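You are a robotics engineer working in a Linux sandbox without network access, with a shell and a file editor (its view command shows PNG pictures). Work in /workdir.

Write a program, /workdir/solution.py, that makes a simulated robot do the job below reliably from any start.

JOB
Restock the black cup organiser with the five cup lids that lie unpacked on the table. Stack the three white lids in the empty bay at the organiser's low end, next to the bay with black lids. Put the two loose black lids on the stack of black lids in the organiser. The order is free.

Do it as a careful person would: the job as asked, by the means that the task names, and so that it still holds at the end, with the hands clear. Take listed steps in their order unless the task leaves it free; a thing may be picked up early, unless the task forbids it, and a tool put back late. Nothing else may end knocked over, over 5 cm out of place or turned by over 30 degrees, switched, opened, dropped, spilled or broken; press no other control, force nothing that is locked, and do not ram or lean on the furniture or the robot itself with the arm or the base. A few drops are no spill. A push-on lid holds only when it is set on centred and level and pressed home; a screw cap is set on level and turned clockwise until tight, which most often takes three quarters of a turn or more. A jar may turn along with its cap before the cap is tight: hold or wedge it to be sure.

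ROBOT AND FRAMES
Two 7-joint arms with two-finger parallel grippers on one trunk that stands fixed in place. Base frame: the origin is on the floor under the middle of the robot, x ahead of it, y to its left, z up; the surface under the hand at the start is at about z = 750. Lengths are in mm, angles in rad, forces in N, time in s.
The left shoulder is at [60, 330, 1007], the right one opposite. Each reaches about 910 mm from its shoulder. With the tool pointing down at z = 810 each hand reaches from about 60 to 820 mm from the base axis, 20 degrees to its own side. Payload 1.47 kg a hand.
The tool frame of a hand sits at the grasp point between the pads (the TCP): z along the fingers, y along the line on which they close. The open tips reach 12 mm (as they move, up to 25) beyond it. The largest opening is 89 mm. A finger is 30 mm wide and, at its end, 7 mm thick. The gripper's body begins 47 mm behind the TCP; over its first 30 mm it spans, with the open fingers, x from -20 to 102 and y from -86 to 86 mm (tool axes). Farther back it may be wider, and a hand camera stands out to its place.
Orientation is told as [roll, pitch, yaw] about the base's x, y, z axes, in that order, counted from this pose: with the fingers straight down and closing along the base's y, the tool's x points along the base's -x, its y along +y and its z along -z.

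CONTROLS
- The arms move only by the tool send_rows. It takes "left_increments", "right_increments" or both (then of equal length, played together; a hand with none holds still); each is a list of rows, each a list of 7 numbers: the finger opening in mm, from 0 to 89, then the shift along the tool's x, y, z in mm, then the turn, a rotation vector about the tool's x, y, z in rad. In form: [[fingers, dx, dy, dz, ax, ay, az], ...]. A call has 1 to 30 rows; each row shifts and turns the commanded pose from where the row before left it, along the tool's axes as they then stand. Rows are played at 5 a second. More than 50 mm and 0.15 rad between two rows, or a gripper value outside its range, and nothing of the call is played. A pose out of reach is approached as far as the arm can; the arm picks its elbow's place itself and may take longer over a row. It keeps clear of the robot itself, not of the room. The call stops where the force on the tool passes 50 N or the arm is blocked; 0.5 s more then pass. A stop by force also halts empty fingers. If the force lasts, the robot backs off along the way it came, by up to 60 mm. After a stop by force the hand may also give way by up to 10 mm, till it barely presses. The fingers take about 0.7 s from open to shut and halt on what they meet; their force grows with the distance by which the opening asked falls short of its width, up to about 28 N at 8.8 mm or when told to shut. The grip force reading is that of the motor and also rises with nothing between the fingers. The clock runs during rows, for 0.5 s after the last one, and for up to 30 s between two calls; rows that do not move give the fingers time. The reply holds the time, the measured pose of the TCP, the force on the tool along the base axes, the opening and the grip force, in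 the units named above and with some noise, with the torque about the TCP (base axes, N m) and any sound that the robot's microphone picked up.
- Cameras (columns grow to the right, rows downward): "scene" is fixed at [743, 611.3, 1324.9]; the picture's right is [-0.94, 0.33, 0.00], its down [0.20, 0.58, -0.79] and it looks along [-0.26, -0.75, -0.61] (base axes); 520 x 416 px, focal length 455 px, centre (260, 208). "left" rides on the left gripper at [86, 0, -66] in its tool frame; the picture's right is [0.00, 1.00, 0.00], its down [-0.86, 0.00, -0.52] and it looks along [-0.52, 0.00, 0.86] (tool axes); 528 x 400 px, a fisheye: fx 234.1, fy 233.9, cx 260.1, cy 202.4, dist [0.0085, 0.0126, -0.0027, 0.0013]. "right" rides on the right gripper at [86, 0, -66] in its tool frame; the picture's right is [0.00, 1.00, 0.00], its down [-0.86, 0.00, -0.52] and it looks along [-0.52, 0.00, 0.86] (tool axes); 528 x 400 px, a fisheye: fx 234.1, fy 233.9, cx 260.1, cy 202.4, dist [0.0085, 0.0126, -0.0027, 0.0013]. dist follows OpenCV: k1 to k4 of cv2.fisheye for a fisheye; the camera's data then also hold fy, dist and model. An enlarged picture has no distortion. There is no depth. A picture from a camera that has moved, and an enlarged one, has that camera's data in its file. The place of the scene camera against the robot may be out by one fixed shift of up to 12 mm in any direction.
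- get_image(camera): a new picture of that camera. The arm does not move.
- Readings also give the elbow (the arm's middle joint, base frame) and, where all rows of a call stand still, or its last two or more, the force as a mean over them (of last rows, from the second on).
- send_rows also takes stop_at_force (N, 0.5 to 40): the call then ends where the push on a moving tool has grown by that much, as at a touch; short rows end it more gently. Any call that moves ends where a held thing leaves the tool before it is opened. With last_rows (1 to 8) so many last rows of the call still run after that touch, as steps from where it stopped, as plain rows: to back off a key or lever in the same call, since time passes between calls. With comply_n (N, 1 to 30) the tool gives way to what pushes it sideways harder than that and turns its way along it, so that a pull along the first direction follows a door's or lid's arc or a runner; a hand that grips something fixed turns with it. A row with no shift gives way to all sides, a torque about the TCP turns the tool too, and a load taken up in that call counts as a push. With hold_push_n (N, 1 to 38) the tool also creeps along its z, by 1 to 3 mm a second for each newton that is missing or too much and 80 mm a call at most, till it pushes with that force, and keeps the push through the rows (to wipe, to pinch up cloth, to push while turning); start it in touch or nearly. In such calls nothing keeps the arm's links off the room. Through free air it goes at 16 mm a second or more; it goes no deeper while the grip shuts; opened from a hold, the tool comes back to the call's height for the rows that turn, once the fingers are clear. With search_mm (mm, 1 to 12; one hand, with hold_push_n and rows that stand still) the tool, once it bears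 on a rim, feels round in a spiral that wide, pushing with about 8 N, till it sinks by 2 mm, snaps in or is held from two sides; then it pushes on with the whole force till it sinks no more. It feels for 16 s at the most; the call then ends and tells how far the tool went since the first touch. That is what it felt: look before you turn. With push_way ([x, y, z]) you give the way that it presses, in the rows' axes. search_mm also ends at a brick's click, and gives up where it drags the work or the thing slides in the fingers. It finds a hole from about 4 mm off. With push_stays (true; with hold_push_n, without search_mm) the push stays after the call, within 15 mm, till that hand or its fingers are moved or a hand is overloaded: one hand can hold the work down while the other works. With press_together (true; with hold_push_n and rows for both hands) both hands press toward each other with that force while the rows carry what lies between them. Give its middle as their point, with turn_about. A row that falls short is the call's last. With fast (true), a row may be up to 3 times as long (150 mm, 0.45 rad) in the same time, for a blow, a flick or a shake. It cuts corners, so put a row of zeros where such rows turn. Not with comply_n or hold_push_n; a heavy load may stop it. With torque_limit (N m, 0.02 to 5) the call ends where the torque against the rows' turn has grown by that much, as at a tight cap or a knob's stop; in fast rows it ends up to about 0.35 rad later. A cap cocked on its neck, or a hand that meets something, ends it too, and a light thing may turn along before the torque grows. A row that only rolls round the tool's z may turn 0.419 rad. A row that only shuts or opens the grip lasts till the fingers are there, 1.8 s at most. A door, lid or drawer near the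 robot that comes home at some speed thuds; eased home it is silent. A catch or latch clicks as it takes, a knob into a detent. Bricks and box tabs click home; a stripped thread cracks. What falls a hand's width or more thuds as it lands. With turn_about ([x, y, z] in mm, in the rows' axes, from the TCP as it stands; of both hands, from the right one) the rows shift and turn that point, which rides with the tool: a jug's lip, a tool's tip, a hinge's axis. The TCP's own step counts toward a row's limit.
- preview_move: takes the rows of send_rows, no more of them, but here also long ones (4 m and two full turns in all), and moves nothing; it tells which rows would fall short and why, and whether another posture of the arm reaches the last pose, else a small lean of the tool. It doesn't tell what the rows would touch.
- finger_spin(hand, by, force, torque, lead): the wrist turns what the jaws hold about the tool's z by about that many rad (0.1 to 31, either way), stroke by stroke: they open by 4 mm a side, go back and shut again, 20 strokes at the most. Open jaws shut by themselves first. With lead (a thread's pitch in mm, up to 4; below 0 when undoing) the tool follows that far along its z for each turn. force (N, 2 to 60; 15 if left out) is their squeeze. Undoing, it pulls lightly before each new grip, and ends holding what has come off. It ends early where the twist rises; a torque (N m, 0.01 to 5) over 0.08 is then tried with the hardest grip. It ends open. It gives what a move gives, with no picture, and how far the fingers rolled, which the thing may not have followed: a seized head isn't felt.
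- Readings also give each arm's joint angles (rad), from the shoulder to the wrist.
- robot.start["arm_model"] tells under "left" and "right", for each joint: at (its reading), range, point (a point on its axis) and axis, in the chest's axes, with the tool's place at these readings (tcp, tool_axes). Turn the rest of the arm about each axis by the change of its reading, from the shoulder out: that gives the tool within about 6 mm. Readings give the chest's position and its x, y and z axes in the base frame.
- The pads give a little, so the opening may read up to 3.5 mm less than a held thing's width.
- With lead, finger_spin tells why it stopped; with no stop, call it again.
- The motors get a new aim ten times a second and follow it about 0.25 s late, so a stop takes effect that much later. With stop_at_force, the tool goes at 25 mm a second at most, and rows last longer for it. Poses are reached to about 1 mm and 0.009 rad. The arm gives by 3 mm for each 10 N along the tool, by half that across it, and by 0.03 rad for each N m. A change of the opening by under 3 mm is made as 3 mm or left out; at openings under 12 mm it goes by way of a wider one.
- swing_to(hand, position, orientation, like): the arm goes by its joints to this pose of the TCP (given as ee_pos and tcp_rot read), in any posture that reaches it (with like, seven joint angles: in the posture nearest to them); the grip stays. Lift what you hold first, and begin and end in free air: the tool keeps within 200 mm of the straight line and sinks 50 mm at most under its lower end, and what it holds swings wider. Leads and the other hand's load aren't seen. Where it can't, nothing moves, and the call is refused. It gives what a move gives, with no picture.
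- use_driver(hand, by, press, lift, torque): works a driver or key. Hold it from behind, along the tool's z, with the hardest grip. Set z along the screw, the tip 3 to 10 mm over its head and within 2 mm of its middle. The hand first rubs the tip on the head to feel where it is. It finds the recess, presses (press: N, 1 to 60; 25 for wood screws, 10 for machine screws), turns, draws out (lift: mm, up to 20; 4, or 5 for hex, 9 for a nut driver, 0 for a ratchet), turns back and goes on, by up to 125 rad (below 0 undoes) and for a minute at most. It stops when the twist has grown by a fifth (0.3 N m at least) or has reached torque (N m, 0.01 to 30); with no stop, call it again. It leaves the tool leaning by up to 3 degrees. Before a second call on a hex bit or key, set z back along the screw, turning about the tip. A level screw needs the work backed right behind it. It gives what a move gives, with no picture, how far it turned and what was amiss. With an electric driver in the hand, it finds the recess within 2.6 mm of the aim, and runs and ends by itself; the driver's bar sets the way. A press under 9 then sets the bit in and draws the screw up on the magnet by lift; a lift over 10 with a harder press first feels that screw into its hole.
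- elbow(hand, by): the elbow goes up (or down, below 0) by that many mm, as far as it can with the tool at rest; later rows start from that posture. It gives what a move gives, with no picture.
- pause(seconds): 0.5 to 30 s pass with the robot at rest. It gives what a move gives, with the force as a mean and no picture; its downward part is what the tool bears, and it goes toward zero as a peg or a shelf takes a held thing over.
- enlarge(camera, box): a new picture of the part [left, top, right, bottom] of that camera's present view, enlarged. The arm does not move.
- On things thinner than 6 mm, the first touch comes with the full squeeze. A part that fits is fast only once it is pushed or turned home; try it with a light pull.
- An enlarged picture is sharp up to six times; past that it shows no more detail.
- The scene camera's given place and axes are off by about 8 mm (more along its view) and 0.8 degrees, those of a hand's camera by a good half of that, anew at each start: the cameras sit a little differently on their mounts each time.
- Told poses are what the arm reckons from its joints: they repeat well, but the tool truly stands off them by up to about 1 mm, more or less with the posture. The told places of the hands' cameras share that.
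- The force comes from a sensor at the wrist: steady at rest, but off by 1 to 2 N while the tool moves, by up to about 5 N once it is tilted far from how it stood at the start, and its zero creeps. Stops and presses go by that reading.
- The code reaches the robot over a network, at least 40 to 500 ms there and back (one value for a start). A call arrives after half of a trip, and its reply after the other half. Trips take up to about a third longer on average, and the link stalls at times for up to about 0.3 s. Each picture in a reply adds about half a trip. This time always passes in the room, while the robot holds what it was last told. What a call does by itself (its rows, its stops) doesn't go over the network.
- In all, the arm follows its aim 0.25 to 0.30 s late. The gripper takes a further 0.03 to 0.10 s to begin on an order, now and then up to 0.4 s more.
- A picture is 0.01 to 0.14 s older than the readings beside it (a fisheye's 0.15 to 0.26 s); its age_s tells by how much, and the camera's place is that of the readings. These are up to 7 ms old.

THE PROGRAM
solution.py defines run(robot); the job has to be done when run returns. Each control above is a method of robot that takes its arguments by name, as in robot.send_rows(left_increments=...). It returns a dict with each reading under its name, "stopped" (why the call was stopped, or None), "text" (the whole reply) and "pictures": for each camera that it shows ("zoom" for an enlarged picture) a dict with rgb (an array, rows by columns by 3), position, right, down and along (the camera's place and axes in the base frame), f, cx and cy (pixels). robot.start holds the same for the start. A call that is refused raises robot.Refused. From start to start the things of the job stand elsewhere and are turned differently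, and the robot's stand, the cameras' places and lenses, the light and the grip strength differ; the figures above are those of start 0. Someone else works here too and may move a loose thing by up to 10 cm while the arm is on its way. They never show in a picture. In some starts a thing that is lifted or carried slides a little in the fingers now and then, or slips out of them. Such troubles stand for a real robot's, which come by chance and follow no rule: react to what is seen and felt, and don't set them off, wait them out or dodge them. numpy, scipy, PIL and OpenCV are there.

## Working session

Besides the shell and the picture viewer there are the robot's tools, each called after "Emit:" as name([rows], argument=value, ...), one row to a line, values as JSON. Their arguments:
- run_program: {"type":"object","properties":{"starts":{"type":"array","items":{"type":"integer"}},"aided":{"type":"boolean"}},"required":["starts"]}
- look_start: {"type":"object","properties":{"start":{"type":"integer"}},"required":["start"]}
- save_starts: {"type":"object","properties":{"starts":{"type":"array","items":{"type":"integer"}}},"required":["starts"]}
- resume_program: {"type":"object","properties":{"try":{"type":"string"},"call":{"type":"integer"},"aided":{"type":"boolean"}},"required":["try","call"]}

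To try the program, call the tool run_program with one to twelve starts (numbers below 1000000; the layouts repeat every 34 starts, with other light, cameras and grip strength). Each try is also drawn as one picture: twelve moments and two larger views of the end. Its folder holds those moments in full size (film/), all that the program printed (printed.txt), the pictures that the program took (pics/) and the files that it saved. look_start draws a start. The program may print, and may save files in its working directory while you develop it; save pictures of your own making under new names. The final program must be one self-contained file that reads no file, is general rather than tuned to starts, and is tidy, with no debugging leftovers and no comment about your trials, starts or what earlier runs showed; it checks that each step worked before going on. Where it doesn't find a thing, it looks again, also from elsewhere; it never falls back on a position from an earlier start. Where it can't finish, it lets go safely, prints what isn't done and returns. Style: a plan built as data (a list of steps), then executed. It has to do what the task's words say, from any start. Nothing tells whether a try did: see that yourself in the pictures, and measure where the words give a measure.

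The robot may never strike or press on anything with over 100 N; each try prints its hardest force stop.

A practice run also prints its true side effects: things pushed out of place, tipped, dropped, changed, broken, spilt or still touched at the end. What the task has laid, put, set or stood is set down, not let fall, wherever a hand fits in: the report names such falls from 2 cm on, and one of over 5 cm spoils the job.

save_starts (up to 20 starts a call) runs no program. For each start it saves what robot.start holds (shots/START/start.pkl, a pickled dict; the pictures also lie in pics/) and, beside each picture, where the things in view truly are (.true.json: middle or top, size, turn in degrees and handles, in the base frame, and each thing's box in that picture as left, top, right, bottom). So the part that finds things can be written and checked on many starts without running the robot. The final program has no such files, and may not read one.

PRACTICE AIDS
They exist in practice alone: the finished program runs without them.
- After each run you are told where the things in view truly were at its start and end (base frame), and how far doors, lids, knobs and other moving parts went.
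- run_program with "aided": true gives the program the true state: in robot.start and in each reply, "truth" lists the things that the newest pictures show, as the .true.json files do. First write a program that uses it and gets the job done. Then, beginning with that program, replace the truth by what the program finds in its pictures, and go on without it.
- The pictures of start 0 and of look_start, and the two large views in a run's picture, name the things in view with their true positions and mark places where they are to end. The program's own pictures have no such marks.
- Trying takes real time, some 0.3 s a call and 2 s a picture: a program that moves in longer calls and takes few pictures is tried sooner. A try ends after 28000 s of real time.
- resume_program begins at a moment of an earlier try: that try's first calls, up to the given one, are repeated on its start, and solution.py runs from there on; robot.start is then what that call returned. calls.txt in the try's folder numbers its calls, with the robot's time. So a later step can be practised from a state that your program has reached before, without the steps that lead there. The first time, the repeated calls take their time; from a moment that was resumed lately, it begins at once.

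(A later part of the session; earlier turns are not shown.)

```bash
cd /workdir; cat dev/p2.py | sed -n 1,420p
```

```text
# ---------------------------------------------------------------- the hands

class Trouble(Exception):
    """Something didn't go as intended."""


@dataclass
class Pose:
    """Where a hand's tip is. `pitch` leans the tool about the fingers' closing line, `tilt` leans all of that."""
    tip: np.ndarray
    yaw: float
    pitch: float = 0.0
    tilt: tuple = (0.0, 0.0)

    def axes(self):
        return tipped(self.tilt) @ Rotation.from_euler("yz", [-self.pitch, self.yaw]).as_matrix() @ DOWN

    def at(self, z):
        return replace(self, tip=at_height(self.tip, z))

    def moved(self, shift):
        return replace(self, tip=self.tip + shift)

    def toward(self, other, share):
        return Pose(*((1 - share) * np.array(a) + share * np.array(b)
                      for a, b in zip(vars(self).values(), vars(other).values())))


class Hand:
    def __init__(self, robot, side):
        self.robot, self.side, self.sign = robot, side, 1 if side == "left" else -1
        self.state = robot.start
        self.shoulder = np.add(robot.start["chest position"], robot.start["arm_model"][side]["point"][0])
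        self.opening, self.pitch = OPEN, 0.0
        self.mount = np.zeros(6)
        self.load = None  # the lid that the fingers were closed on

    def read(self, name):
        return self.state[f"{self.side}_{name}"]

    def frame(self):
        return np.array(self.read("ee_pos")), Rotation.from_euler("xyz", self.read("tcp_rot")).as_matrix() @ DOWN

    def bearing(self, point):
        return np.arctan2(point[1] - self.shoulder[1], point[0] - self.shoulder[0])

    def here(self):
        """The measured pose; the last joint tells how many whole turns its yaw holds."""
        tcp, tool = self.frame()
        upright = tool @ DOWN @ turn([0.0, self.pitch, 0.0])
        tilt = upright[:2, 2] / np.sinc(np.arccos(min(upright[2, 2], 1.0)) / np.pi)
        yaw = Rotation.from_matrix(tipped(tilt).T @ upright).as_rotvec()[2]
        rough = self.bearing(tcp) + self.sign * (self.read("joint angles")[6] + np.pi)
        return Pose(tcp + TIP * tool[:, 2], rough + (yaw - rough + np.pi) % (2 * np.pi) - np.pi, self.pitch, tilt)

    def yaws(self, point):
        """The yaws that the wrist can take at that point."""
        return self.bearing(point) + self.sign * np.arange(0.35, 6.0, 0.05)

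    def reaches(self, pose):
        axis = pose.axes()[:, 2]
        arm = self.shoulder - pose.tip + WRIST_BACK * axis
        return np.hypot(length(np.cross(arm, axis)) - WRIST_OUT, arm @ axis) <= ARM_LENGTH

    def leaning(self, pose):
        """The pose, leant back toward the shoulder as far as it takes to reach it."""
        back = -heading(self.bearing(pose.tip))
        while not self.reaches(pose) and length(pose.tilt) < 0.8:
            pose = replace(pose, tilt=pose.tilt + 0.004 * back)
        return pose

    def rows_to(self, goal, step):
        start, goal = self.here(), self.leaning(goal)
        count = 1 + int(max(length(goal.tip - start.tip) / step, abs(goal.yaw - start.yaw) / 0.12))
        while True:
            rows, (tcp, tool) = [], self.frame()
            for share in np.arange(1, count + 1) / count:
                pose = self.leaning(start.toward(goal, share))
                axes = pose.axes()
                place = pose.tip - TIP * axes[:, 2]
                rows.append([self.opening, *(place - tcp) @ tool, *Rotation.from_matrix(tool.T @ axes).as_rotvec()])
                tcp, tool = place, axes
            if all(length(row[1:4]) < 49 and length(row[4:]) < 0.148 for row in rows):
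                return rows
            count += 1 + count // 5

    def play(self, rows, **options):
        """Play rows; True if they ended at the touch that was asked for."""
        for first in range(0, len(rows), 30):
            self.state = self.robot.send_rows(**{f"{self.side}_increments": rows[first:first + 30]}, **options)
            reason = self.state["stopped"]
            if reason and options and "as was asked" in reason:
                return True
            if reason:
                raise Trouble(f"the {self.side} arm was stopped: {reason}")
        return False

    def rest(self, count):
        return [[self.opening, 0, 0, 0, 0, 0, 0]] * count

    def move(self, goal, step=40.0):
        rows = self.rows_to(goal, step)
        self.pitch = goal.pitch
        self.play(rows + self.rest(1))
        if length(self.here().tip - goal.tip) > 10:
            raise Trouble(f"the {self.side} arm fell short of {goal.tip.round()}")

    def settle(self, goal):
        """Move, then take out what is left of the error."""
        for _ in range(4):
            self.move(goal, 25.0)
            if length(self.here().tip - goal.tip) < 0.6 and length(self.here().tilt - self.leaning(goal).tilt) < 0.008:
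                return

    def feel(self, goal, step):
        """Move slowly until something is touched; gives how much of the way was left."""
        self.play(self.rows_to(goal, step) + self.rest(1), stop_at_force=2.5)
        return length(self.here().tip - goal.tip)

    def ease_to(self, goal, up, beyond):
        """Feel the way down to the goal and at most `beyond` past it; gives how far above it the tip stopped."""
        near = goal.moved(15 * up)
        if self.feel(near, 4.0) < 2.5:
            self.settle(near)
            self.feel(goal.moved(-beyond * up), 1.5)
        return (self.here().tip - goal.tip) @ up

    def withdraw(self):
        """Raise the shut fingers well over the bays and open them."""
        self.move(self.here().at(CRUISE_Z + 10), 20.0)
        self.set_fingers(LOOSE)

    def twist(self):
        """How far the upper arm has rolled; the further, the nearer the shoulder comes to its stops."""
        return abs(self.read("joint angles")[2])

    def untwist(self):
        """Take the posture with the elbow on top; the tool has to be in free air."""
        pose = self.here()
        bearing = self.bearing(pose.tip)
        like = [-self.sign * bearing, 0.0, 0.0, 2.0, 0.0, 1.2, self.sign * (pose.yaw - bearing) - np.pi]
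        self.state = self.robot.swing_to(hand=self.side, position=self.read("ee_pos"),
                                         orientation=self.read("tcp_rot"), like=like)

    def set_fingers(self, opening):
        self.opening = opening
        self.play(self.rest(3))

    def grips(self):
        return self.read("finger_force") > 1.5

    def look(self):
        picture = self.robot.get_image(camera=self.side)["pictures"][self.side]
        return View(picture, *self.frame(), self.read("opening"), self.mount)


# ---------------------------------------------------------------- choosing grips

def hand_points():
    """Points on the outside of a hand that has just let go, from its tip in the tool's axes."""
    lines = [[(width * x, y * (LOOSE / 2 + out), -height) for width, out, height in edge]
             for edge in FINGER_EDGES for x in (-1, 0, 1) for y in (-1, 1)]
    points = [part for line in lines for part in (line, along_path(line, 4.0)[0])]
    for near, far, width, low, high in BODY_BOXES:
        loop = along_path([(near, width), (far, width), (far, -width), (near, -width), (near, width)], 8.0)[0]
        points += [at_height(loop, -height) for height in np.linspace(low, high, 3)]
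    return np.concatenate(points)


HAND_POINTS = hand_points()
PITCHES = np.arange(0, 0.36, 0.035)


def grip_height(pitch):
    """Where the fingertips take a lid: on its crown, with their lower corners just clear of the skirt."""
    return max(10.3, 7.6 + FINGER_HALF_WIDTH * np.sin(pitch))


def grip_pose(lid, yaw, pitch):
    return Pose(lid.foot + lid.up() * grip_height(pitch), yaw, pitch, lid.tilt)


def room(pose, organiser, lids):
    """The least distance of a hand in that pose from the organiser and the lids; none if it meets the table."""
    points = pose.tip + HAND_POINTS @ pose.axes().T
    gaps = [organiser.clearance(points) if points[:, 2].min() > TABLE + 5 else 0.0]
    for lid in lids:
        height = points[:, 2] - lid.foot[2]
        radius = np.interp(height, [5, LID_HEIGHT], [LID_RADIUS, 40])
        gaps.append(np.maximum(length(points[:, :2] - lid.foot[:2]) - radius, height - LID_HEIGHT).min())
    return min(gaps)


def grips_on(lid, hands, pitches):
    """Every grip on the lid that one of the hands can reach."""
    for hand in hands:
        if hand.sign * lid.foot[1] > -220:
            for pose in (grip_pose(lid, yaw, pitch) for pitch in pitches for yaw in hand.yaws(lid.foot)):
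                if hand.reaches(pose) and hand.reaches(pose.moved([0, 0, 15])):
                    yield hand, pose


# ---------------------------------------------------------------- the job

@dataclass
class Stack:
    """What is known of the lids in a bay."""
    stock: int = None  # how many it held at first; those are left alone
    count: int = None  # how many it held when it was last found in order
    top: Lid = None  # the top lid then
    floor: float = None  # the height of the bay's floor, by the first touch
    stand: tuple = None  # the hand and pose that measure it, alike each time
    checked: bool = False  # found in order since a lid was last lifted
    by_hand: int = 0  # how many it held when a hand last set a lid down on it

    @staticmethod
    def measure(height):
        """The count of lids and the floor's height that follow from the height of the top lid's foot."""
        layers = round((height - BAY_FLOOR) / NEST_PITCH)
        return layers + 1, height - NEST_PITCH * layers

    def nests(self, lid, height):
        """Whether the top lid, seen so and felt at that height, sits level and right down on the others."""
        count, floor = self.measure(height)
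        if self.stock is None or count <= self.stock:
            return True
        askew = abs(floor - (self.floor or floor)) / ASKEW_HEIGHT + length(lid.tilt) / ASKEW_TILT[lid.colour]
        return count <= self.count + 1 and askew < 1

    def top_fell_in(self):
        """Whether the top lid got there by slipping out of the fingers, from well above."""
        return self.count > max(self.stock, self.by_hand) and self.top.foot[2] < WALL_TOP - 25


class Restocker:
    def __init__(self, robot):
        self.hands = {side: Hand(robot, side) for side in ("left", "right")}
        self.organiser = None
        self.lids = []  # the loose lids, as last seen
        self.stacks = {"white": Stack(stock=0, count=0), "black": Stack()}
        self.shunned = []  # grips that were tried in vain

    # Moving about

    def park(self, hand):
        parking = Pose(np.array([PARKING[0], hand.sign * PARKING[1], LOOKOUT_Z]), hand.sign * 1.1)
        if length(hand.here().tip - parking.tip) > 20:
            self.route(hand, parking, CRUISE_Z)
        if hand.twist() > 0.5:
            hand.untwist()

    def park_both(self):
        for hand in self.hands.values():
            self.park(hand)

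    def travel(self, hand, goal, height=CRUISE_Z):
        """Go to the goal by way of the free room in front of the organiser; the other hand makes way first."""
        for other in self.hands.values():
            if other is not hand or (hand.load is None and hand.twist() > 1.1):
                self.park(other)
        self.route(hand, goal, height)

    def route(self, hand, goal, height):
        start = replace(hand.here(), tilt=(0.0, 0.0))
        start, end = (pose.at(max(pose.tip[2], height)) for pose in (start, goal))
        way = [start, end, goal]
        if self.organiser is None:
            way[0] = start.at(max(start.tip[2], LOOKOUT_Z))
        elif min(start.tip[2], end.tip[2]) < LOOKOUT_Z - 5:
            way[1:1] = [replace(pose, tip=self.organiser.in_front(pose.tip)) for pose in (start, end)]
        for pose in way:
            here = hand.here()
            if length(pose.tip - here.tip) > 3 or abs(pose.yaw - here.yaw) + abs(pose.pitch - here.pitch) > 0.02:
                hand.move(pose)

    # Looking

    def look_from(self, hand, lookout):
        tip = np.array([lookout[0], hand.sign * lookout[1], LOOKOUT_Z])
        self.travel(hand, Pose(tip, hand.bearing(tip) + hand.sign * 0.5))
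        return hand.look()

    def note_lids(self, view):
        """Add what the view shows to the loose lids; gives those that it shows."""
        seen = [lid for lid in sight_lids(view) if not self.organiser.covers(lid.foot, LID_RADIUS - 12)]
        self.lids = seen + [old for old in self.lids if all(length((old.foot - lid.foot)[:2]) > 50 for lid in seen)]
        return seen

    def forget(self, lid):
        self.lids = [other for other in self.lids if length((other.foot - lid.foot)[:2]) > 50]

    def missing(self, colour):
        """How many lids of that colour are still to be put away."""
        stack = self.stacks[colour]
        return WANTED[colour] if stack.count is None else max(0, stack.stock + WANTED[colour] - stack.count)

    def loose(self, colour):
        """The likeliest loose lids of that colour, no more than are still to be put away."""
        lids = sorted((lid for lid in self.lids if lid.colour == colour), key=lambda lid: -lid.match)
        return lids[:self.missing(colour)]

    def accounted(self, colour):
        return sum(lid.match > SURE_MATCH for lid in self.loose(colour)) == self.missing(colour)

    def survey(self, colour, lookouts):
        """Look over the table until all lids of that colour that are still to be put away are known; True if so."""
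        for hand in sorted(self.hands.values(), key=lambda hand: abs(hand.here().tip[1])):
            for lookout in lookouts:
                if not self.accounted(colour):
                    self.note_lids(self.look_from(hand, lookout))
        return self.accounted(colour)

    def find_organiser(self, hand):
        views = []
        for lookout in LOOKOUTS + MORE_LOOKOUTS:
            views.append(self.look_from(hand, lookout))
            fit = search_organiser(views)
            if len(views) >= len(LOOKOUTS) and fit.match > 0.5:
                self.organiser = Organiser(fit.values)
                for stack in self.stacks.values():
                    stack.top, stack.stand, stack.checked = None, None, False
                return views
        raise Trouble("the organiser was not found")

    def track_organiser(self, hand, views):
        fit = fit_organiser(views, self.organiser)
        if fit.match < 0.42:
            self.find_organiser(hand)
            raise Trouble("the organiser was not where it had been")
        self.organiser = Organiser(fit.values)

    def calibrate(self, side):
        """Find the organiser and the lids, and measure the hand's camera by viewing a white lid from many sides."""
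        hand = self.hands[side]
        views = self.find_organiser(hand)
        for view in views:
            self.note_lids(view)
        if not self.loose("white"):
            self.survey("white", LOOKOUTS + MORE_LOOKOUTS)
        if not self.loose("white"):
            raise Trouble("no white lid was in sight")
        lid = min(self.loose("white"), key=lambda lid: length(lid.foot[:2] - [470, hand.sign * 60]))
        for x, y, z, yaw in ((0, 0, 850, 0.7), (0, 0, 850, 2.0), (0, 0, 850, 3.3), (-50, 90, 850, 3.3),
                             (-110, 0, 850, 3.3), (-50, -90, 850, 3.3), (0, 0, 950, 3.3)):
            tip = self.organiser.in_front(at_height(lid.foot[:2] + [x, y], z))
            self.travel(hand, Pose(tip, hand.bearing(lid.foot) + hand.sign * yaw))
            views.append(hand.look())
        for _ in range(2):  # the second round sees the lids better
            mount, misses = fit_mount(views)
        if (misses < 0.8).sum() < 7:
            raise Trouble(f"the {side} camera's views don't agree")
        hand.mount = mount
        self.organiser = Organiser(fit_view_by_view(views, self.organiser).values)
        self.track_organiser(hand, views)
        for view in views:
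            self.note_lids(view)

    # Working at a bay

    def middle(self, colour):
        return self.organiser.to_base([*BAYS[colour], 0.0])

    def next_seat(self, colour):
        """Where the next lid of that colour is to lie; the notch stands in for a stack not yet counted."""
        stack = self.stacks[colour]
        z = NOTCHES[colour][2] if stack.count is None else BAY_FLOOR + NEST_PITCH * stack.count
        return Lid(colour, at_height(self.middle(colour) if stack.top is None else stack.top.foot, z))

    def placing_grip(self, colour):
        """The hand and pose that leave most room for the fingers in the bay, with little lean."""
        options = [(hand, pose) for hand, pose in grips_on(self.next_seat(colour), self.hands.values(), PITCHES)
                   if np.cos(pose.yaw - self.organiser.place[2]) > 0.35]
        if not options:
            raise Trouble(f"the {colour} lids' bay is out of reach")
        return max(options, key=lambda grip: min(room(grip[1], self.organiser, []), 8.0) - 4 * grip[1].pitch)

    def view_bay(self, hand, pose, colour, places):
        """Pictures of a bay from places of the tip, given from the front wall's middle in the organiser's axes."""
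        poses = [replace(pose, tip=self.organiser.to_base([x, BAYS[colour][1] + y, z])) for x, y, z in places]
        self.travel(hand, poses[0])
        views = []
        for pose in poses:
            hand.opening = LOOSE
            hand.move(pose)
            views.append(hand.look())
        self.track_organiser(hand, views)
        return views

    def touch(self, hand, pose, lid, slide_to=None):
        """Put the shut fingers on a lid in a bay, and slide it if asked; gives the height of its foot."""
        above = LID_FACE + SHUT_REACH * np.cos(pose.pitch) + FINGER_HALF_WIDTH * np.sin(pose.pitch)
        pose = replace(pose, tip=lid.foot + [0, 0, above])
        hand.opening = SHUT
        hand.move(pose.at(CRUISE_Z + 10))
        pose = pose.moved(hand.ease_to(pose, UP, 10.0) * UP)
        if slide_to is not None:
            hand.move(pose.moved([0, 0, -0.8]))
            hand.move(pose.moved(at_height(slide_to - lid.foot, -0.8)), 3.0)
        hand.withdraw()
        return pose.tip[2] - above

    def inspect(self, colour):
        """Find the top lid in a bay by sight and count the stack by touch; True if it is level and nested."""
        stack = self.stacks[colour]
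        hand, pose = stack.stand = stack.stand or self.placing_grip(colour)
        x, y = 60 * heading(pose.yaw - self.organiser.place[2])
        views = self.view_bay(hand, pose, colour, [(56, 0, max(CRUISE_Z, pose.tip[2] + 60)), (56 + x, y, 895)])
        top = top_in_bay(views, self.organiser, colour)
        if top.match < 0.35:
            return stack.count == 0
        height = self.touch(hand, pose, top)
        if abs(height - top.foot[2]) > 8 or not stack.nests(top, height):
            return False
        stack.count, floor = stack.measure(height)
        stack.floor = stack.floor or floor
        if stack.stock is None:
            stack.stock = stack.count
        top = Lid(colour, at_height(top.foot, BAY_FLOOR + NEST_PITCH * (stack.count - 1)))
```

```bash
cd /workdir; sed -n 420,700p dev/p2.py
```

```text
        top = Lid(colour, at_height(top.foot, BAY_FLOOR + NEST_PITCH * (stack.count - 1)))
        stack.top = top = fit_lid(views, top, "bay", (6, FIXED, FIXED))
        cramped = room(self.placing_grip(colour)[1], self.organiser, []) < 2.5
        if self.missing(colour) and cramped and length((top.foot - self.middle(colour))[:2]) > 5:
            self.touch(hand, pose, top, self.middle(colour))
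            raise Trouble(f"the {colour} stack had to be moved off the wall")
        return True

    def sweep_in(self, hand, colour):
        """Push a lid that rests on the front wall into the bay, with shut fingers through the notch."""
        over_stack = self.next_seat(colour).foot[2] - NEST_PITCH + LID_HEIGHT < NOTCHES[colour][2]
        end = np.add(NOTCHES[colour], [(24 if over_stack else 7) - FINGER_HALF_WIDTH, 0, SHUT_REACH + 5])
        end = Pose(self.organiser.to_base(end), self.organiser.place[2])
        start = end.moved(-70 * self.organiser.axes[:, 0])
        self.travel(hand, start.at(CRUISE_Z))
        hand.opening = SHUT
        hand.move(start, 15.0)
        hand.feel(end, 4.0)
        hand.move(start)
        hand.withdraw()

    def take_stray(self, lid, height):
        """Lift a lid that lies in or on the organiser; gives the hand and its grip, or None if no hand gets at it."""
        grip = self.picking_grip(lid, self.hands.values(), PITCHES)
        if grip is None:
            self.shunned.clear()
            return None
        hand, pose = grip
        before = pose.moved(40 * lid.up())
        self.travel(hand, before.at(CRUISE_Z + 20))
        hand.opening = OPEN
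        if hand.feel(before, 5.0) > 2.5:
            self.shunned.append(pose)
            raise Trouble("the fingers met something above the lid")
        self.grasp(hand, lid, pose, height)
        return grip

    def reseat(self, colour):
        """Lift the lid that fell onto its stack, and set it down properly."""
        stack = self.stacks[colour]
        stack.checked = False
        grip = self.take_stray(stack.top, stack.top.foot[2] + 26)
        if grip is None:
            self.touch(*stack.stand, stack.top, self.middle(colour))
        else:
            self.lower(*grip, 8.0)
            stack.by_hand = stack.count

    def rescue(self, colour):
        """Put right a lid that has come to rest on the bay's front wall or askew on the stack; False if none has."""
        stack = self.stacks[colour]
        hand, pose = stack.stand or self.placing_grip(colour)
        views = self.view_bay(hand, pose, colour, [(-60, 0, 870), (-10, 60, 880), (-10, -60, 880), (56, 0, 870)])
        lid, top = lid_on_wall(views, self.organiser, colour), top_in_bay(views, self.organiser, colour)
        if lid.match < 0.55 or (lid.match <= top.match and length(lid.foot - top.foot) < 30):
            lid = top
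        depth = self.organiser.to_local(lid.foot)[0]
        may_nest = depth > 40 and lid.foot[2] < self.next_seat(colour).foot[2] + 9
        if lid.match < 0.4 or (may_nest and stack.nests(lid, self.touch(hand, pose, lid))):
            return False
        stack.checked = False
        grip = self.take_stray(lid, CRUISE_Z)
        if grip is not None:
            self.set_aside(grip[0])
        elif depth <= 0:
            raise Trouble(f"no hand gets at the {colour} lid that leans on the organiser")
        elif depth < 48:
            self.sweep_in(hand, colour)
        else:
            self.touch(hand, pose, lid, self.middle(colour))  # there the fingers find room round it
        return True

    # Handling a lid

    def picking_grip(self, lid, hands, pitches, liked_yaw=None):
        """The hand and pose that take the lid clear of all else, or None."""
        others = [other for other in self.lids if 50 < length((other.foot - lid.foot)[:2]) < 200]

        def merit(grip):
            hand, pose = grip
            turning = pose.yaw - (hand.bearing(lid.foot) + hand.sign if liked_yaw is None else liked_yaw)
            lean = np.arccos(min(1.0, -pose.axes()[2, 2]))
            return min(room(pose, self.organiser, others), 15.0) - 25 * max(pose.pitch, lean) - abs(turning)

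        options = [(hand, pose) for hand, pose in grips_on(lid, hands, pitches)
                   if not any(length(pose.tip - bad.tip) < 8 and abs(np.sin(pose.yaw - bad.yaw)) < 0.5
                              for bad in self.shunned) and room(pose, self.organiser, others) > 2.5]
        return max(options, key=merit, default=None)

    def centre_over(self, hand, lid, pose):
        """Hover over the lid and measure it again; gives it and the grip on it."""
        self.travel(hand, pose.at(HOVER_Z))
        view = hand.look()
        self.forget(lid)
        seen = [other for other in self.note_lids(view) if other.colour == lid.colour]
        found = min(seen, key=lambda other: length(other.foot - lid.foot), default=None)
        if found is None or length((found.foot - lid.foot)[:2]) > 15:
            raise Trouble(f"the {lid.colour} lid is not where it was")
        found = fit_lid([view], replace(found, foot=at_height(found.foot, TABLE)), "table", (10, FIXED, FIXED))
        return found, grip_pose(found, pose.yaw, pose.pitch)

    def pick(self, hand, lid, pose):
        """Take a lid from the table, after a last look from close by."""
        hand.opening = OPEN
        lid, pose = self.centre_over(hand, lid, pose)
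        hand.move(pose.moved([0, 0, 15]), 25.0)
        close_up = fit_lid([hand.look()], lid, "table", (10, 3, 0.05))
        if close_up.match < 0.3 or length((close_up.foot - lid.foot)[:2]) > 5:
            raise Trouble(f"the {lid.colour} lid has moved")
        self.grasp(hand, lid, pose, CARRY_Z)

    def grasp(self, hand, lid, pose, height):
        """Put the open fingers round the lid's crown, close them gently and lift it to that height."""
        self.shunned.append(pose)
        if hand.ease_to(pose, lid.up(), 0.0) > 2.5:
            hand.move(hand.here().moved(25 * lid.up()), 15.0)
            raise Trouble("the fingers met something beside the lid")
        for squeeze in (0, 3):
            hand.set_fingers(GRIP - 0.9 * (grip_height(pose.pitch) - grip_height(0)) - squeeze)
            if hand.read("finger_force") > 3:
                hand.load, self.shunned = lid, []
                self.forget(lid)
                for stack in self.stacks.values():
                    stack.checked, stack.by_hand = False, min(stack.by_hand, stack.count or 0)
                hand.move(pose.at(height), 15.0)
                return
        raise Trouble("the fingers closed on nothing")

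    def check_load(self, hand):
        """See how the lid sits in the fingers; gives its foot from the tip."""
        view, pose = hand.look(), hand.here()
        axes, due = tipped(pose.tilt), np.array([0, 0, -grip_height(pose.pitch)])
        lid = fit_lid([view], Lid(hand.load.colour, pose.tip + axes @ due, pose.tilt), "air", (4, 2, 0.1))
        offset = (lid.foot - pose.tip) @ axes
        if not hand.grips() or lid.match < 0.3:
            raise Trouble("the lid is not in the fingers as it should be")
        if length((offset - due)[:2]) > 4 or length(lid.tilt - pose.tilt) > 0.08:
            raise Trouble("the lid has shifted in the fingers")
        return (offset + due) / 2  # the picture and the grip's aim are about equally good

    def lower(self, hand, pose, early):
        """Lower the lid until it rests, which it may do at most `early` above the pose, and let go."""
        if hand.ease_to(pose, UP, 5.0) > early:
            raise Trouble("the lid met something on its way down")
        hand.set_fingers(LOOSE)
        hand.load = None
        hand.move(pose.moved([0, 0, 40]), 12.0)

    def set_aside(self, hand):
        """Set the held lid down on a free spot in front of the organiser, where either hand gets at it."""
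        spots = self.organiser.to_base(at_height(grid(np.arange(-120, -330, -20), np.arange(-120, 121, 20)), TABLE))
        liked = np.array([500, 0, TABLE])
        spot = max(spots.reshape(-1, 3), key=lambda spot: min([130, *(length(spot - lid.foot) for lid in self.lids)])
                   - 0.05 * length(spot - liked))
        lid = Lid(hand.load.colour, spot, match=1.0)
        yaws = hand.yaws(spot)
        pose = grip_pose(lid, np.clip(hand.here().yaw, yaws.min(), yaws.max()), hand.pitch)
        self.travel(hand, pose.at(CARRY_Z), CARRY_Z)
        self.lower(hand, pose, 25.0)
        self.lids.append(lid)
        return lid

    def stow(self, hand, pose):
        """Carry the held lid slowly over the front wall into its bay and set it down there."""
        stack, seat = self.stacks[hand.load.colour], self.next_seat(hand.load.colour).foot
        z = max(WALL_TOP, seat[2] - NEST_PITCH + LID_HEIGHT) + 10 + grip_height(pose.pitch)
        self.travel(hand, replace(pose, tip=self.organiser.in_front(at_height(seat, z))), CARRY_Z)
        pose = replace(pose, tip=seat - self.check_load(hand))
        if hand.feel(pose.at(z), 5.0) > 2.5:
            raise Trouble("the lid met something on its way in")
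        self.lower(hand, pose, 8.0)
        stack.by_hand = stack.count + 1

    def fetch(self, colour):
        """Put one loose lid on its stack; if the hand that works there can't take it, by way of a free spot."""
        if not self.loose(colour):
            raise Trouble(f"no loose {colour} lid was found")
        hand, placing = self.placing_grip(colour)
        lid = min(self.loose(colour), key=lambda lid: length(lid.foot - self.organiser.in_front(placing.tip)))
        lid = Lid(colour, at_height(lid.foot, TABLE))
        grip = self.picking_grip(lid, [hand], [placing.pitch], placing.yaw)
        if grip is None:
            grip = self.picking_grip(lid, self.hands.values(), np.arange(0, 0.56, 0.05))
            if grip is None:
                self.shunned.clear()
                self.forget(lid)
                raise Trouble(f"no hand gets at the {colour} lid at {lid.foot[:2].round()}")
            self.pick(grip[0], lid, grip[1])
            lid = self.set_aside(grip[0])
            grip = self.picking_grip(lid, [hand], [placing.pitch], placing.yaw)
            if grip is None:
                raise Trouble(f"there is no room to take the {colour} lid")
        self.pick(hand, lid, grip[1])
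        self.stow(hand, placing)

    def fill(self, colour):
        """Put the loose lids of that colour away, and see the stack grow with each."""
        stack = self.stacks[colour]
        for _ in range(3 * WANTED[colour] + 2):
            if not stack.checked and not self.inspect(colour):
                if not self.rescue(colour):
                    stack.stand = None
                    raise Trouble(f"the {colour} stack is not in order")
                continue
            stack.checked = True
            if stack.top_fell_in():
                self.reseat(colour)
            elif not self.missing(colour):
                return
            elif self.survey(colour, LOOKOUTS) or not self.rescue(colour):
                self.survey(colour, MORE_LOOKOUTS)
                self.fetch(colour)
        raise Trouble(f"the {colour} stack doesn't grow")

    def recover(self):
        """Get the hands empty after trouble."""
        for hand in self.hands.values():
            if hand.load is not None and hand.grips():
                if self.organiser.covers(hand.here().tip):
                    hand.move(hand.here().at(CRUISE_Z), 12.0)
                self.set_aside(hand)
            hand.load = None
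            if SHUT < hand.opening < LOOSE:
                hand.set_fingers(LOOSE)


@dataclass
class Step:
    name: str
    action: object
    arguments: tuple = ()
    attempts: int = 4
    vital: bool = False  # the steps after it can't do without it


PLAN = [
    Step("bring the arms into their working posture", Restocker.park_both, vital=True),
    Step("measure the right camera", Restocker.calibrate, ("right",), vital=True),
    Step("measure the left camera", Restocker.calibrate, ("left",), vital=True),
    Step("stack the white lids", Restocker.fill, ("white",), attempts=25),
    Step("stack the black lids", Restocker.fill, ("black",), attempts=25),
    Step("check the white stack again", Restocker.fill, ("white",)),
]
LAST_STEP = Step("take the hands away", Restocker.park_both)


def attempt(robot, job, step):
    """Do a step, starting over with empty hands after each trouble; True if it worked."""
    for _ in range(step.attempts):
        try:
            job.recover()
            step.action(job, *step.arguments)
            return True
        except (Trouble, robot.Refused) as trouble:
            print(f"{step.name}: {trouble}")
    return False


def run(robot):
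    job, undone = Restocker(robot), []
    for step in PLAN:
        if any(failed.vital for failed in undone) or not attempt(robot, job, step):
            undone.append(step)
    if not attempt(robot, job, LAST_STEP):
        undone.append(LAST_STEP)
    print("Not done: " + "; ".join(step.name for step in undone) if undone else "All five lids are stacked.")
```

```bash
cd /workdir; sed -n 1,300p dev/p1.py
```

```text
"""Restock the cup organiser: three white lids into the empty bay, two black lids onto the black stack.

All measuring is done with the hand cameras. Lengths are in mm, angles in rad, forces in N.
"""
from dataclasses import dataclass, replace

import cv2
import numpy as np
from scipy.ndimage import gaussian_filter, gaussian_filter1d, maximum_filter
from scipy.optimize import least_squares
from scipy.spatial.transform import Rotation

WANTED = {"white": 3, "black": 2}

# The table and the lids. Heights on a lid count from its foot.
TABLE = 750.0
LID_RADIUS, LID_HEIGHT = 47.5, 17.0
LID_RINGS = np.array([[47.0, 0.0], [47.0, 4.5], [39.6, 16.0]])  # radius and height of what forms the outline
CROWN_RING = {"white": (40.0, 16.3), "black": (38.6, 17.1)}  # where the rounded top edge turns bright
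LID_FACE = 15.7  # the sunken top, with the sip hole
SIP_HOLE_RADIUS = 29.8
NEST_PITCH = 6.0
SURE_MATCH = 0.7  # what fits a lid's outline less well may be a pattern on the floor
ASKEW_HEIGHT = 1.6  # a lid that is felt so much too high on its stack is askew,
ASKEW_TILT = {"white": 0.08, "black": 0.2}  # and so is one seen at this tilt; glare blurs that of the black ones

# The organiser, in its own frame: x inward from the middle of its low front face, y to the left.
BAY_FLOOR, WALL_TOP = 753.0, 802.0
BAYS = {"white": (56.0, 63.0), "black": (56.0, -71.0)}  # where the stacks stand
NOTCHES = {"white": (0.0, 62.5, 784.0), "black": (0.0, -62.5, 784.0)}  # the bottoms of the cuts in the front wall
RIM = np.array([  # the top edge of the outer walls, with the two notches in the front
    [150, 127, 870], [0, 127, 802], [0, 93, 802], [0, 85.5, 784], [0, 39.5, 784], [0, 32, 802],
    [0, -32, 802], [0, -39.5, 784], [0, -85.5, 784], [0, -93, 802], [0, -127, 802], [150, -127, 870]])
BLOCKS = np.array([  # x from, x to, y from, y to, top at x = 0, slope of the top
    [0, 4, -127, 127, 802, 0], [108, 112, -127, 127, 828, 0], [0, 186, -19, -13, 789, 0.355],
    [0, 186, 123, 127, 802, 0.452], [0, 186, -127, -123, 802, 0.452], [186, 290, -127, 127, 886, 0],
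    [186, 290, -118, 118, 995, 0]])  # the last is the room that the cups take

# The hand. Its "tip" is the point midway between the fingertips.
TIP = 14.0  # beyond the TCP
WRIST_BACK, WRIST_OUT, ARM_LENGTH = 260.8, 76.0, 643.0  # the wrist from the tip, and from the shoulder at most
SHUT_REACH = 11.0  # how far shut fingers reach beyond the tip
FINGER_HALF_WIDTH = 15.0
OPEN, LOOSE, GRIP, SHUT = 89.0, 86.0, 80.0, 0.0
FINGER_EDGES = [  # half width, stand-off from the pad, height above the tip
    [(15, 0, 0), (15, 7, 0), (15, 7, 38)],
    [(9, 14, 5), (9, 14, 39), (8, 20, 47.6), (8, 25, 52.4), (8, 30, 59.4), (8, 35, 63), (8, 43, 80), (8, 43, 100)]]
BODY_BOXES = [  # x from, x to, half width, height from, height to
    (-20, 20, 50, 61, 91), (60, 108, 30, 70, 130), (-40, 40, 55, 91, 240), (-57, 0, 40, 101, 200)]

# Heights of the tip.
LOOKOUT_Z, CRUISE_Z, HOVER_Z, CARRY_Z = 1000.0, 850.0, 835.0, 800.0
LOOKOUTS = [(670, 260), (420, 130)]  # for the left hand; the right one mirrors them
MORE_LOOKOUTS = [(540, 30), (520, 400), (330, 280), (740, 330)]
PARKING = (480, 520)

UP, DOWN = np.array([0.0, 0.0, 1.0]), np.diag([-1.0, 1.0, -1.0])  # a direction, and the axes of a hanging tool
FIXED = 1e-4  # the slack of a value that a fit is to leave as it is


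# ---------------------------------------------------------------- geometry

def turn(vector):
    return Rotation.from_rotvec(vector).as_matrix()


def tipped(tilt):
    """The rotation that tips the vertical toward the horizontal vector `tilt`, by its length."""
    return turn([-tilt[1], tilt[0], 0.0])


def length(vectors):
    return np.linalg.norm(vectors, axis=-1)


def unit(vectors):
    return vectors / length(vectors)[..., None]


def heading(angle):
    return np.stack([np.cos(angle), np.sin(angle)], -1)


def compass(count):
    return heading(np.arange(count) * 2 * np.pi / count)


def grid(*axes):
    return np.stack(np.meshgrid(*axes, indexing="ij"), -1)


def at_height(places, z):
    xy = np.asarray(places, float)[..., :2]
    return np.concatenate([xy, np.broadcast_to(z, xy.shape[:-1])[..., None]], -1)


def along_path(corners, spacing):
    """Points and tangents at about that spacing along a broken line."""
    corners = np.asarray(corners, float)
    points, tangents = [], []
    for start, leg in zip(corners, np.diff(corners, axis=0)):
        count = max(1, round(length(leg) / spacing))
        points.append(start + np.outer((np.arange(count) + 0.5) / count, leg))
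        tangents.append(np.tile(unit(leg), (count, 1)))
    return np.concatenate(points), np.concatenate(tangents)


def highest_peaks(scores, width, count):
    peaks = np.argwhere(scores == maximum_filter(scores, width))
    return sorted(peaks, key=lambda peak: -scores[tuple(peak)])[:count]


@dataclass
class Lid:
    colour: str
    foot: np.ndarray
    tilt: tuple = (0.0, 0.0)
    match: float = 0.0  # how well it fitted the pictures, from 0 to 1

    def up(self):
        return tipped(self.tilt)[:, 2]


class Organiser:
    def __init__(self, place):
        self.place = np.array(place, float)  # x, y, yaw
        self.origin, self.axes = at_height(self.place, 0.0), turn([0.0, 0.0, self.place[2]])

    def to_base(self, points):
        return self.origin + np.asarray(points, float) @ self.axes.T

    def to_local(self, points):
        return (points - self.origin) @ self.axes

    def covers(self, point, margin=0.0):
        x, y, _ = self.to_local(point)
        return np.hypot(max(-x, x - 290, 0), max(abs(y) - 127, 0)) <= margin

    def in_front(self, point):
        """The point, drawn back to where a hand is free to travel and turn."""
        x, y, z = self.to_local(point)
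        return self.to_base([x, y, z] if x < -80 else [-80.0, np.clip(y, -190, 190), z])

    def clearance(self, points):
        x, y, z = self.to_local(points).T[..., None]
        near, far, right, left, top, slope = BLOCKS.T
        beside = np.maximum.reduce([near - x, x - far, right - y, y - left])
        above = (z - top - slope * np.clip(x, near, far)) / np.hypot(1, slope)
        return np.where((beside > 0) & (above > 0), np.hypot(beside, above), np.maximum(beside, above)).min()


# ---------------------------------------------------------------- pictures

class View:
    """A picture of a hand's fisheye camera, with the hand itself masked out."""

    def __init__(self, picture, tcp, tool, opening, mount):
        self.picture = picture
        red, green, blue = np.moveaxis(cv2.GaussianBlur(picture["rgb"].astype(np.float32), (0, 0), 0.6), -1, 0)
        self.tones = np.dstack([(red + green + blue) / 3, 1.2 * (blue - (red + green) / 2), 0.8 * (red - green)])
        u, _, v = np.linalg.svd(np.array([picture[axis] for axis in ("right", "down", "along")], float))
        self.told_axes = u @ v
        self.remount(mount)
        rows, columns = np.indices(red.shape)
        in_lens = np.hypot(columns - picture["cx"], rows - picture["cy"]) < 1.08 * picture["f"]
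        self.clear = (in_lens & (rows > 2) & (rows < picture["cy"] + 0.56 * picture["f"])).astype(np.uint8)
        for side in (-1, 1):
            pad = grid([-18, 18], side * (opening / 2 + np.array([-2, 15])), [-30, 17])
            link = grid([-18, 18], side * np.array([opening / 2 - 8, 88]), [-80, -24])
            for part in (pad, link):
                self.hide(tcp + part.reshape(-1, 3) @ tool.T)
        self.bright = np.percentile(self.tones[..., 0][self.clear > 0], 90)

    def remount(self, mount):
        """Correct the camera's told place by a small turn and shift in its own axes."""
        self.origin = np.array(self.picture["position"], float) + mount[3:] @ self.told_axes
        self.axes = turn(mount[:3]).T @ self.told_axes

    def local(self, points):
        return (points - self.origin) @ self.axes.T

    def project(self, points):
        lens, local = self.picture, self.local(points)
        radius = length(local[..., :2]) + 1e-9
        angle = np.arctan2(radius, local[..., 2])
        scale = angle * np.polyval([*lens["dist"][::-1], 1.0], angle ** 2) / radius
        return local[..., :2] * scale[..., None] * [lens["f"], lens["fy"]] + [lens["cx"], lens["cy"]]

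    def hide(self, points):
        cv2.fillConvexPoly(self.clear, cv2.convexHull(self.project(points).astype(np.int32)), 0)

    def sample(self, points):
        """The tones (brightness first) at a two-dimensional array of points, and which of them are in sight."""
        pixels = self.project(points).astype(np.float32)
        return (cv2.remap(self.tones, pixels, None, cv2.INTER_LINEAR),
                cv2.remap(self.clear, pixels, None, cv2.INTER_NEAREST) > 0)


@dataclass
class Curve:
    """An edge expected in a view; it runs anticlockwise as seen from above."""
    view: View
    points: np.ndarray
    tangents: np.ndarray
    sign: int = 0  # 1: brighter outside, -1: brighter inside, 0: any change of tone
    used: object = True  # which of the points count


@dataclass
class Fit:
    values: np.ndarray
    seen: float  # share of the curves that is in sight
    match: float  # share of that which lies on edges of the picture


def edge_flow(tones):
    """The edges of a picture as complex numbers: their angle is twice that across the edge, their size at most 1."""
    down, right = np.gradient(cv2.GaussianBlur(tones, (0, 0), 0.8), axis=(0, 1))
    dd, rr, dr = (cv2.GaussianBlur((a * b).sum(-1), (0, 0), 1.0)
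                  for a, b in ((down, down), (right, right), (down, right)))
    return (dd - rr + 2j * dr) / (dd + rr + 1.0)


def find_edges(curve, reach):
    """Search across a curve for edges; gives their points and normals (camera axes), weights and visibility."""
    view, points = curve.view, curve.points
    normals = unit(np.cross(points - view.origin, curve.tangents))
    pixel = length(points - view.origin) / view.picture["f"]
    across = np.linspace(-1, 1, 41)
    steps = across * (reach + 1.5 * pixel)[:, None]
    lines = points[:, None] + steps[..., None] * normals[:, None]
    tones, seen = zip(*(view.sample(lines + shift * curve.tangents[:, None]) for shift in (-1.6, -0.8, 0, 0.8, 1.6)))
    seen = np.all(seen, (0, 2)) & curve.used
    spacing = steps[:, 1] - steps[:, 0]
    slope = np.gradient(gaussian_filter1d(np.mean(tones, 0), 1.0, axis=1), axis=1) * (pixel / spacing)[:, None, None]
    strength = np.maximum(curve.sign * slope[..., 0], 0) if curve.sign else length(slope)
    peaks = np.zeros(strength.shape, bool)
    peaks[:, 1:-1] = (strength[:, 1:-1] >= strength[:, :-2]) & (strength[:, 1:-1] > strength[:, 2:])
    row, best = np.arange(len(points)), (peaks * strength * np.exp(-(1.3 * across) ** 2)).argmax(1).clip(1, 39)
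    before, top, after = (strength[row, best + k] for k in (-1, 0, 1))
    offset = steps[row, best] + spacing * np.clip(0.5 * (after - before) / (2 * top - before - after + 1e-6), -0.5, 0.5)
    weight = seen * peaks[row, best] * top ** 2 / (top ** 2 + 1.5 ** 2)
    return view.local(points + offset[:, None] * normals), normals @ view.axes.T, weight, seen, pixel


def fit_edges(curves, start, slack, reaches):
    """Move the values from `start`, by about `slack` at most, until curves(values) lie on the pictures' edges."""
    values = start = np.array(start, float)
    slack = np.array(slack, float)
    for reach in reaches:
        expected = curves(values)
        found, normals, weight, seen, pixel = map(np.concatenate, zip(*(find_edges(c, reach) for c in expected)))

        def misses(trial):
            points = np.concatenate([c.view.local(c.points) for c in curves(trial)])
            return ((points - found) * normals).sum(1) / pixel

        tolerance = np.maximum(0.5, 0.25 * reach / pixel)
        for _ in range(4):
            miss = misses(values)
            jacobian = np.stack([(misses(values + nudge) - miss) * 1e3 for nudge in np.diag(slack) * 1e-3], 1)
            weighted = jacobian.T * weight / (1 + (miss / tolerance) ** 2)
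            values = values - slack * np.linalg.solve(weighted @ jacobian + np.eye(len(start)),
                                                      weighted @ miss + (values - start) / slack)
    used = sum(np.broadcast_to(c.used, len(c.points)).sum() for c in expected)
    return Fit(values, seen.sum() / used, (weight * (np.abs(misses(values)) < 1.0)).sum() / max(seen.sum(), 1))


# ---------------------------------------------------------------- finding lids

AROUND = compass(90)
ALONG = at_height(AROUND[:, ::-1] * [-1, 1], 0.0)


def silhouette(eye, feet, directions):
    """The outline of level lids as seen from `eye`, on the plane of their feet."""
    height = eye[2] - feet[..., 2:]
    spread = height / (height - LID_RINGS[:, 1])
    centres = eye[:2] + (feet[..., None, :2] - eye[:2]) * spread[..., None]
    radii = LID_RINGS[:, 0] * spread
    ring = (centres @ directions.T + radii[..., None]).argmax(-2)[..., None]
    return np.take_along_axis(centres, ring, -2) + np.take_along_axis(radii[..., None], ring, -2) * directions


def lid_curves(view, place, colour, where):
    """The edges that show of a lid at `place` (foot and tilt) on the "table", in the "air", in a "bay" or "astray"."""
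    foot, axes = place[:3], tipped(place[3:])
    radius, height = CROWN_RING[colour]
    crown = Curve(view, foot + at_height(radius * AROUND, height) @ axes.T, ALONG @ axes.T, -1)
    if where == "bay":
        return [crown]
    eye = (view.origin - foot) @ axes
    facing = AROUND @ unit(eye)[:2]
    outline = Curve(view, foot + at_height(silhouette(eye, np.zeros(3), AROUND), 0.0) @ axes.T, crown.tangents)
    if where == "astray":
        return [outline]
    if where == "table" and colour == "white":  # its near foot fades into the table
        outline.used = facing < 0.35
    return [outline, replace(crown, used=facing > 0.1)]
```

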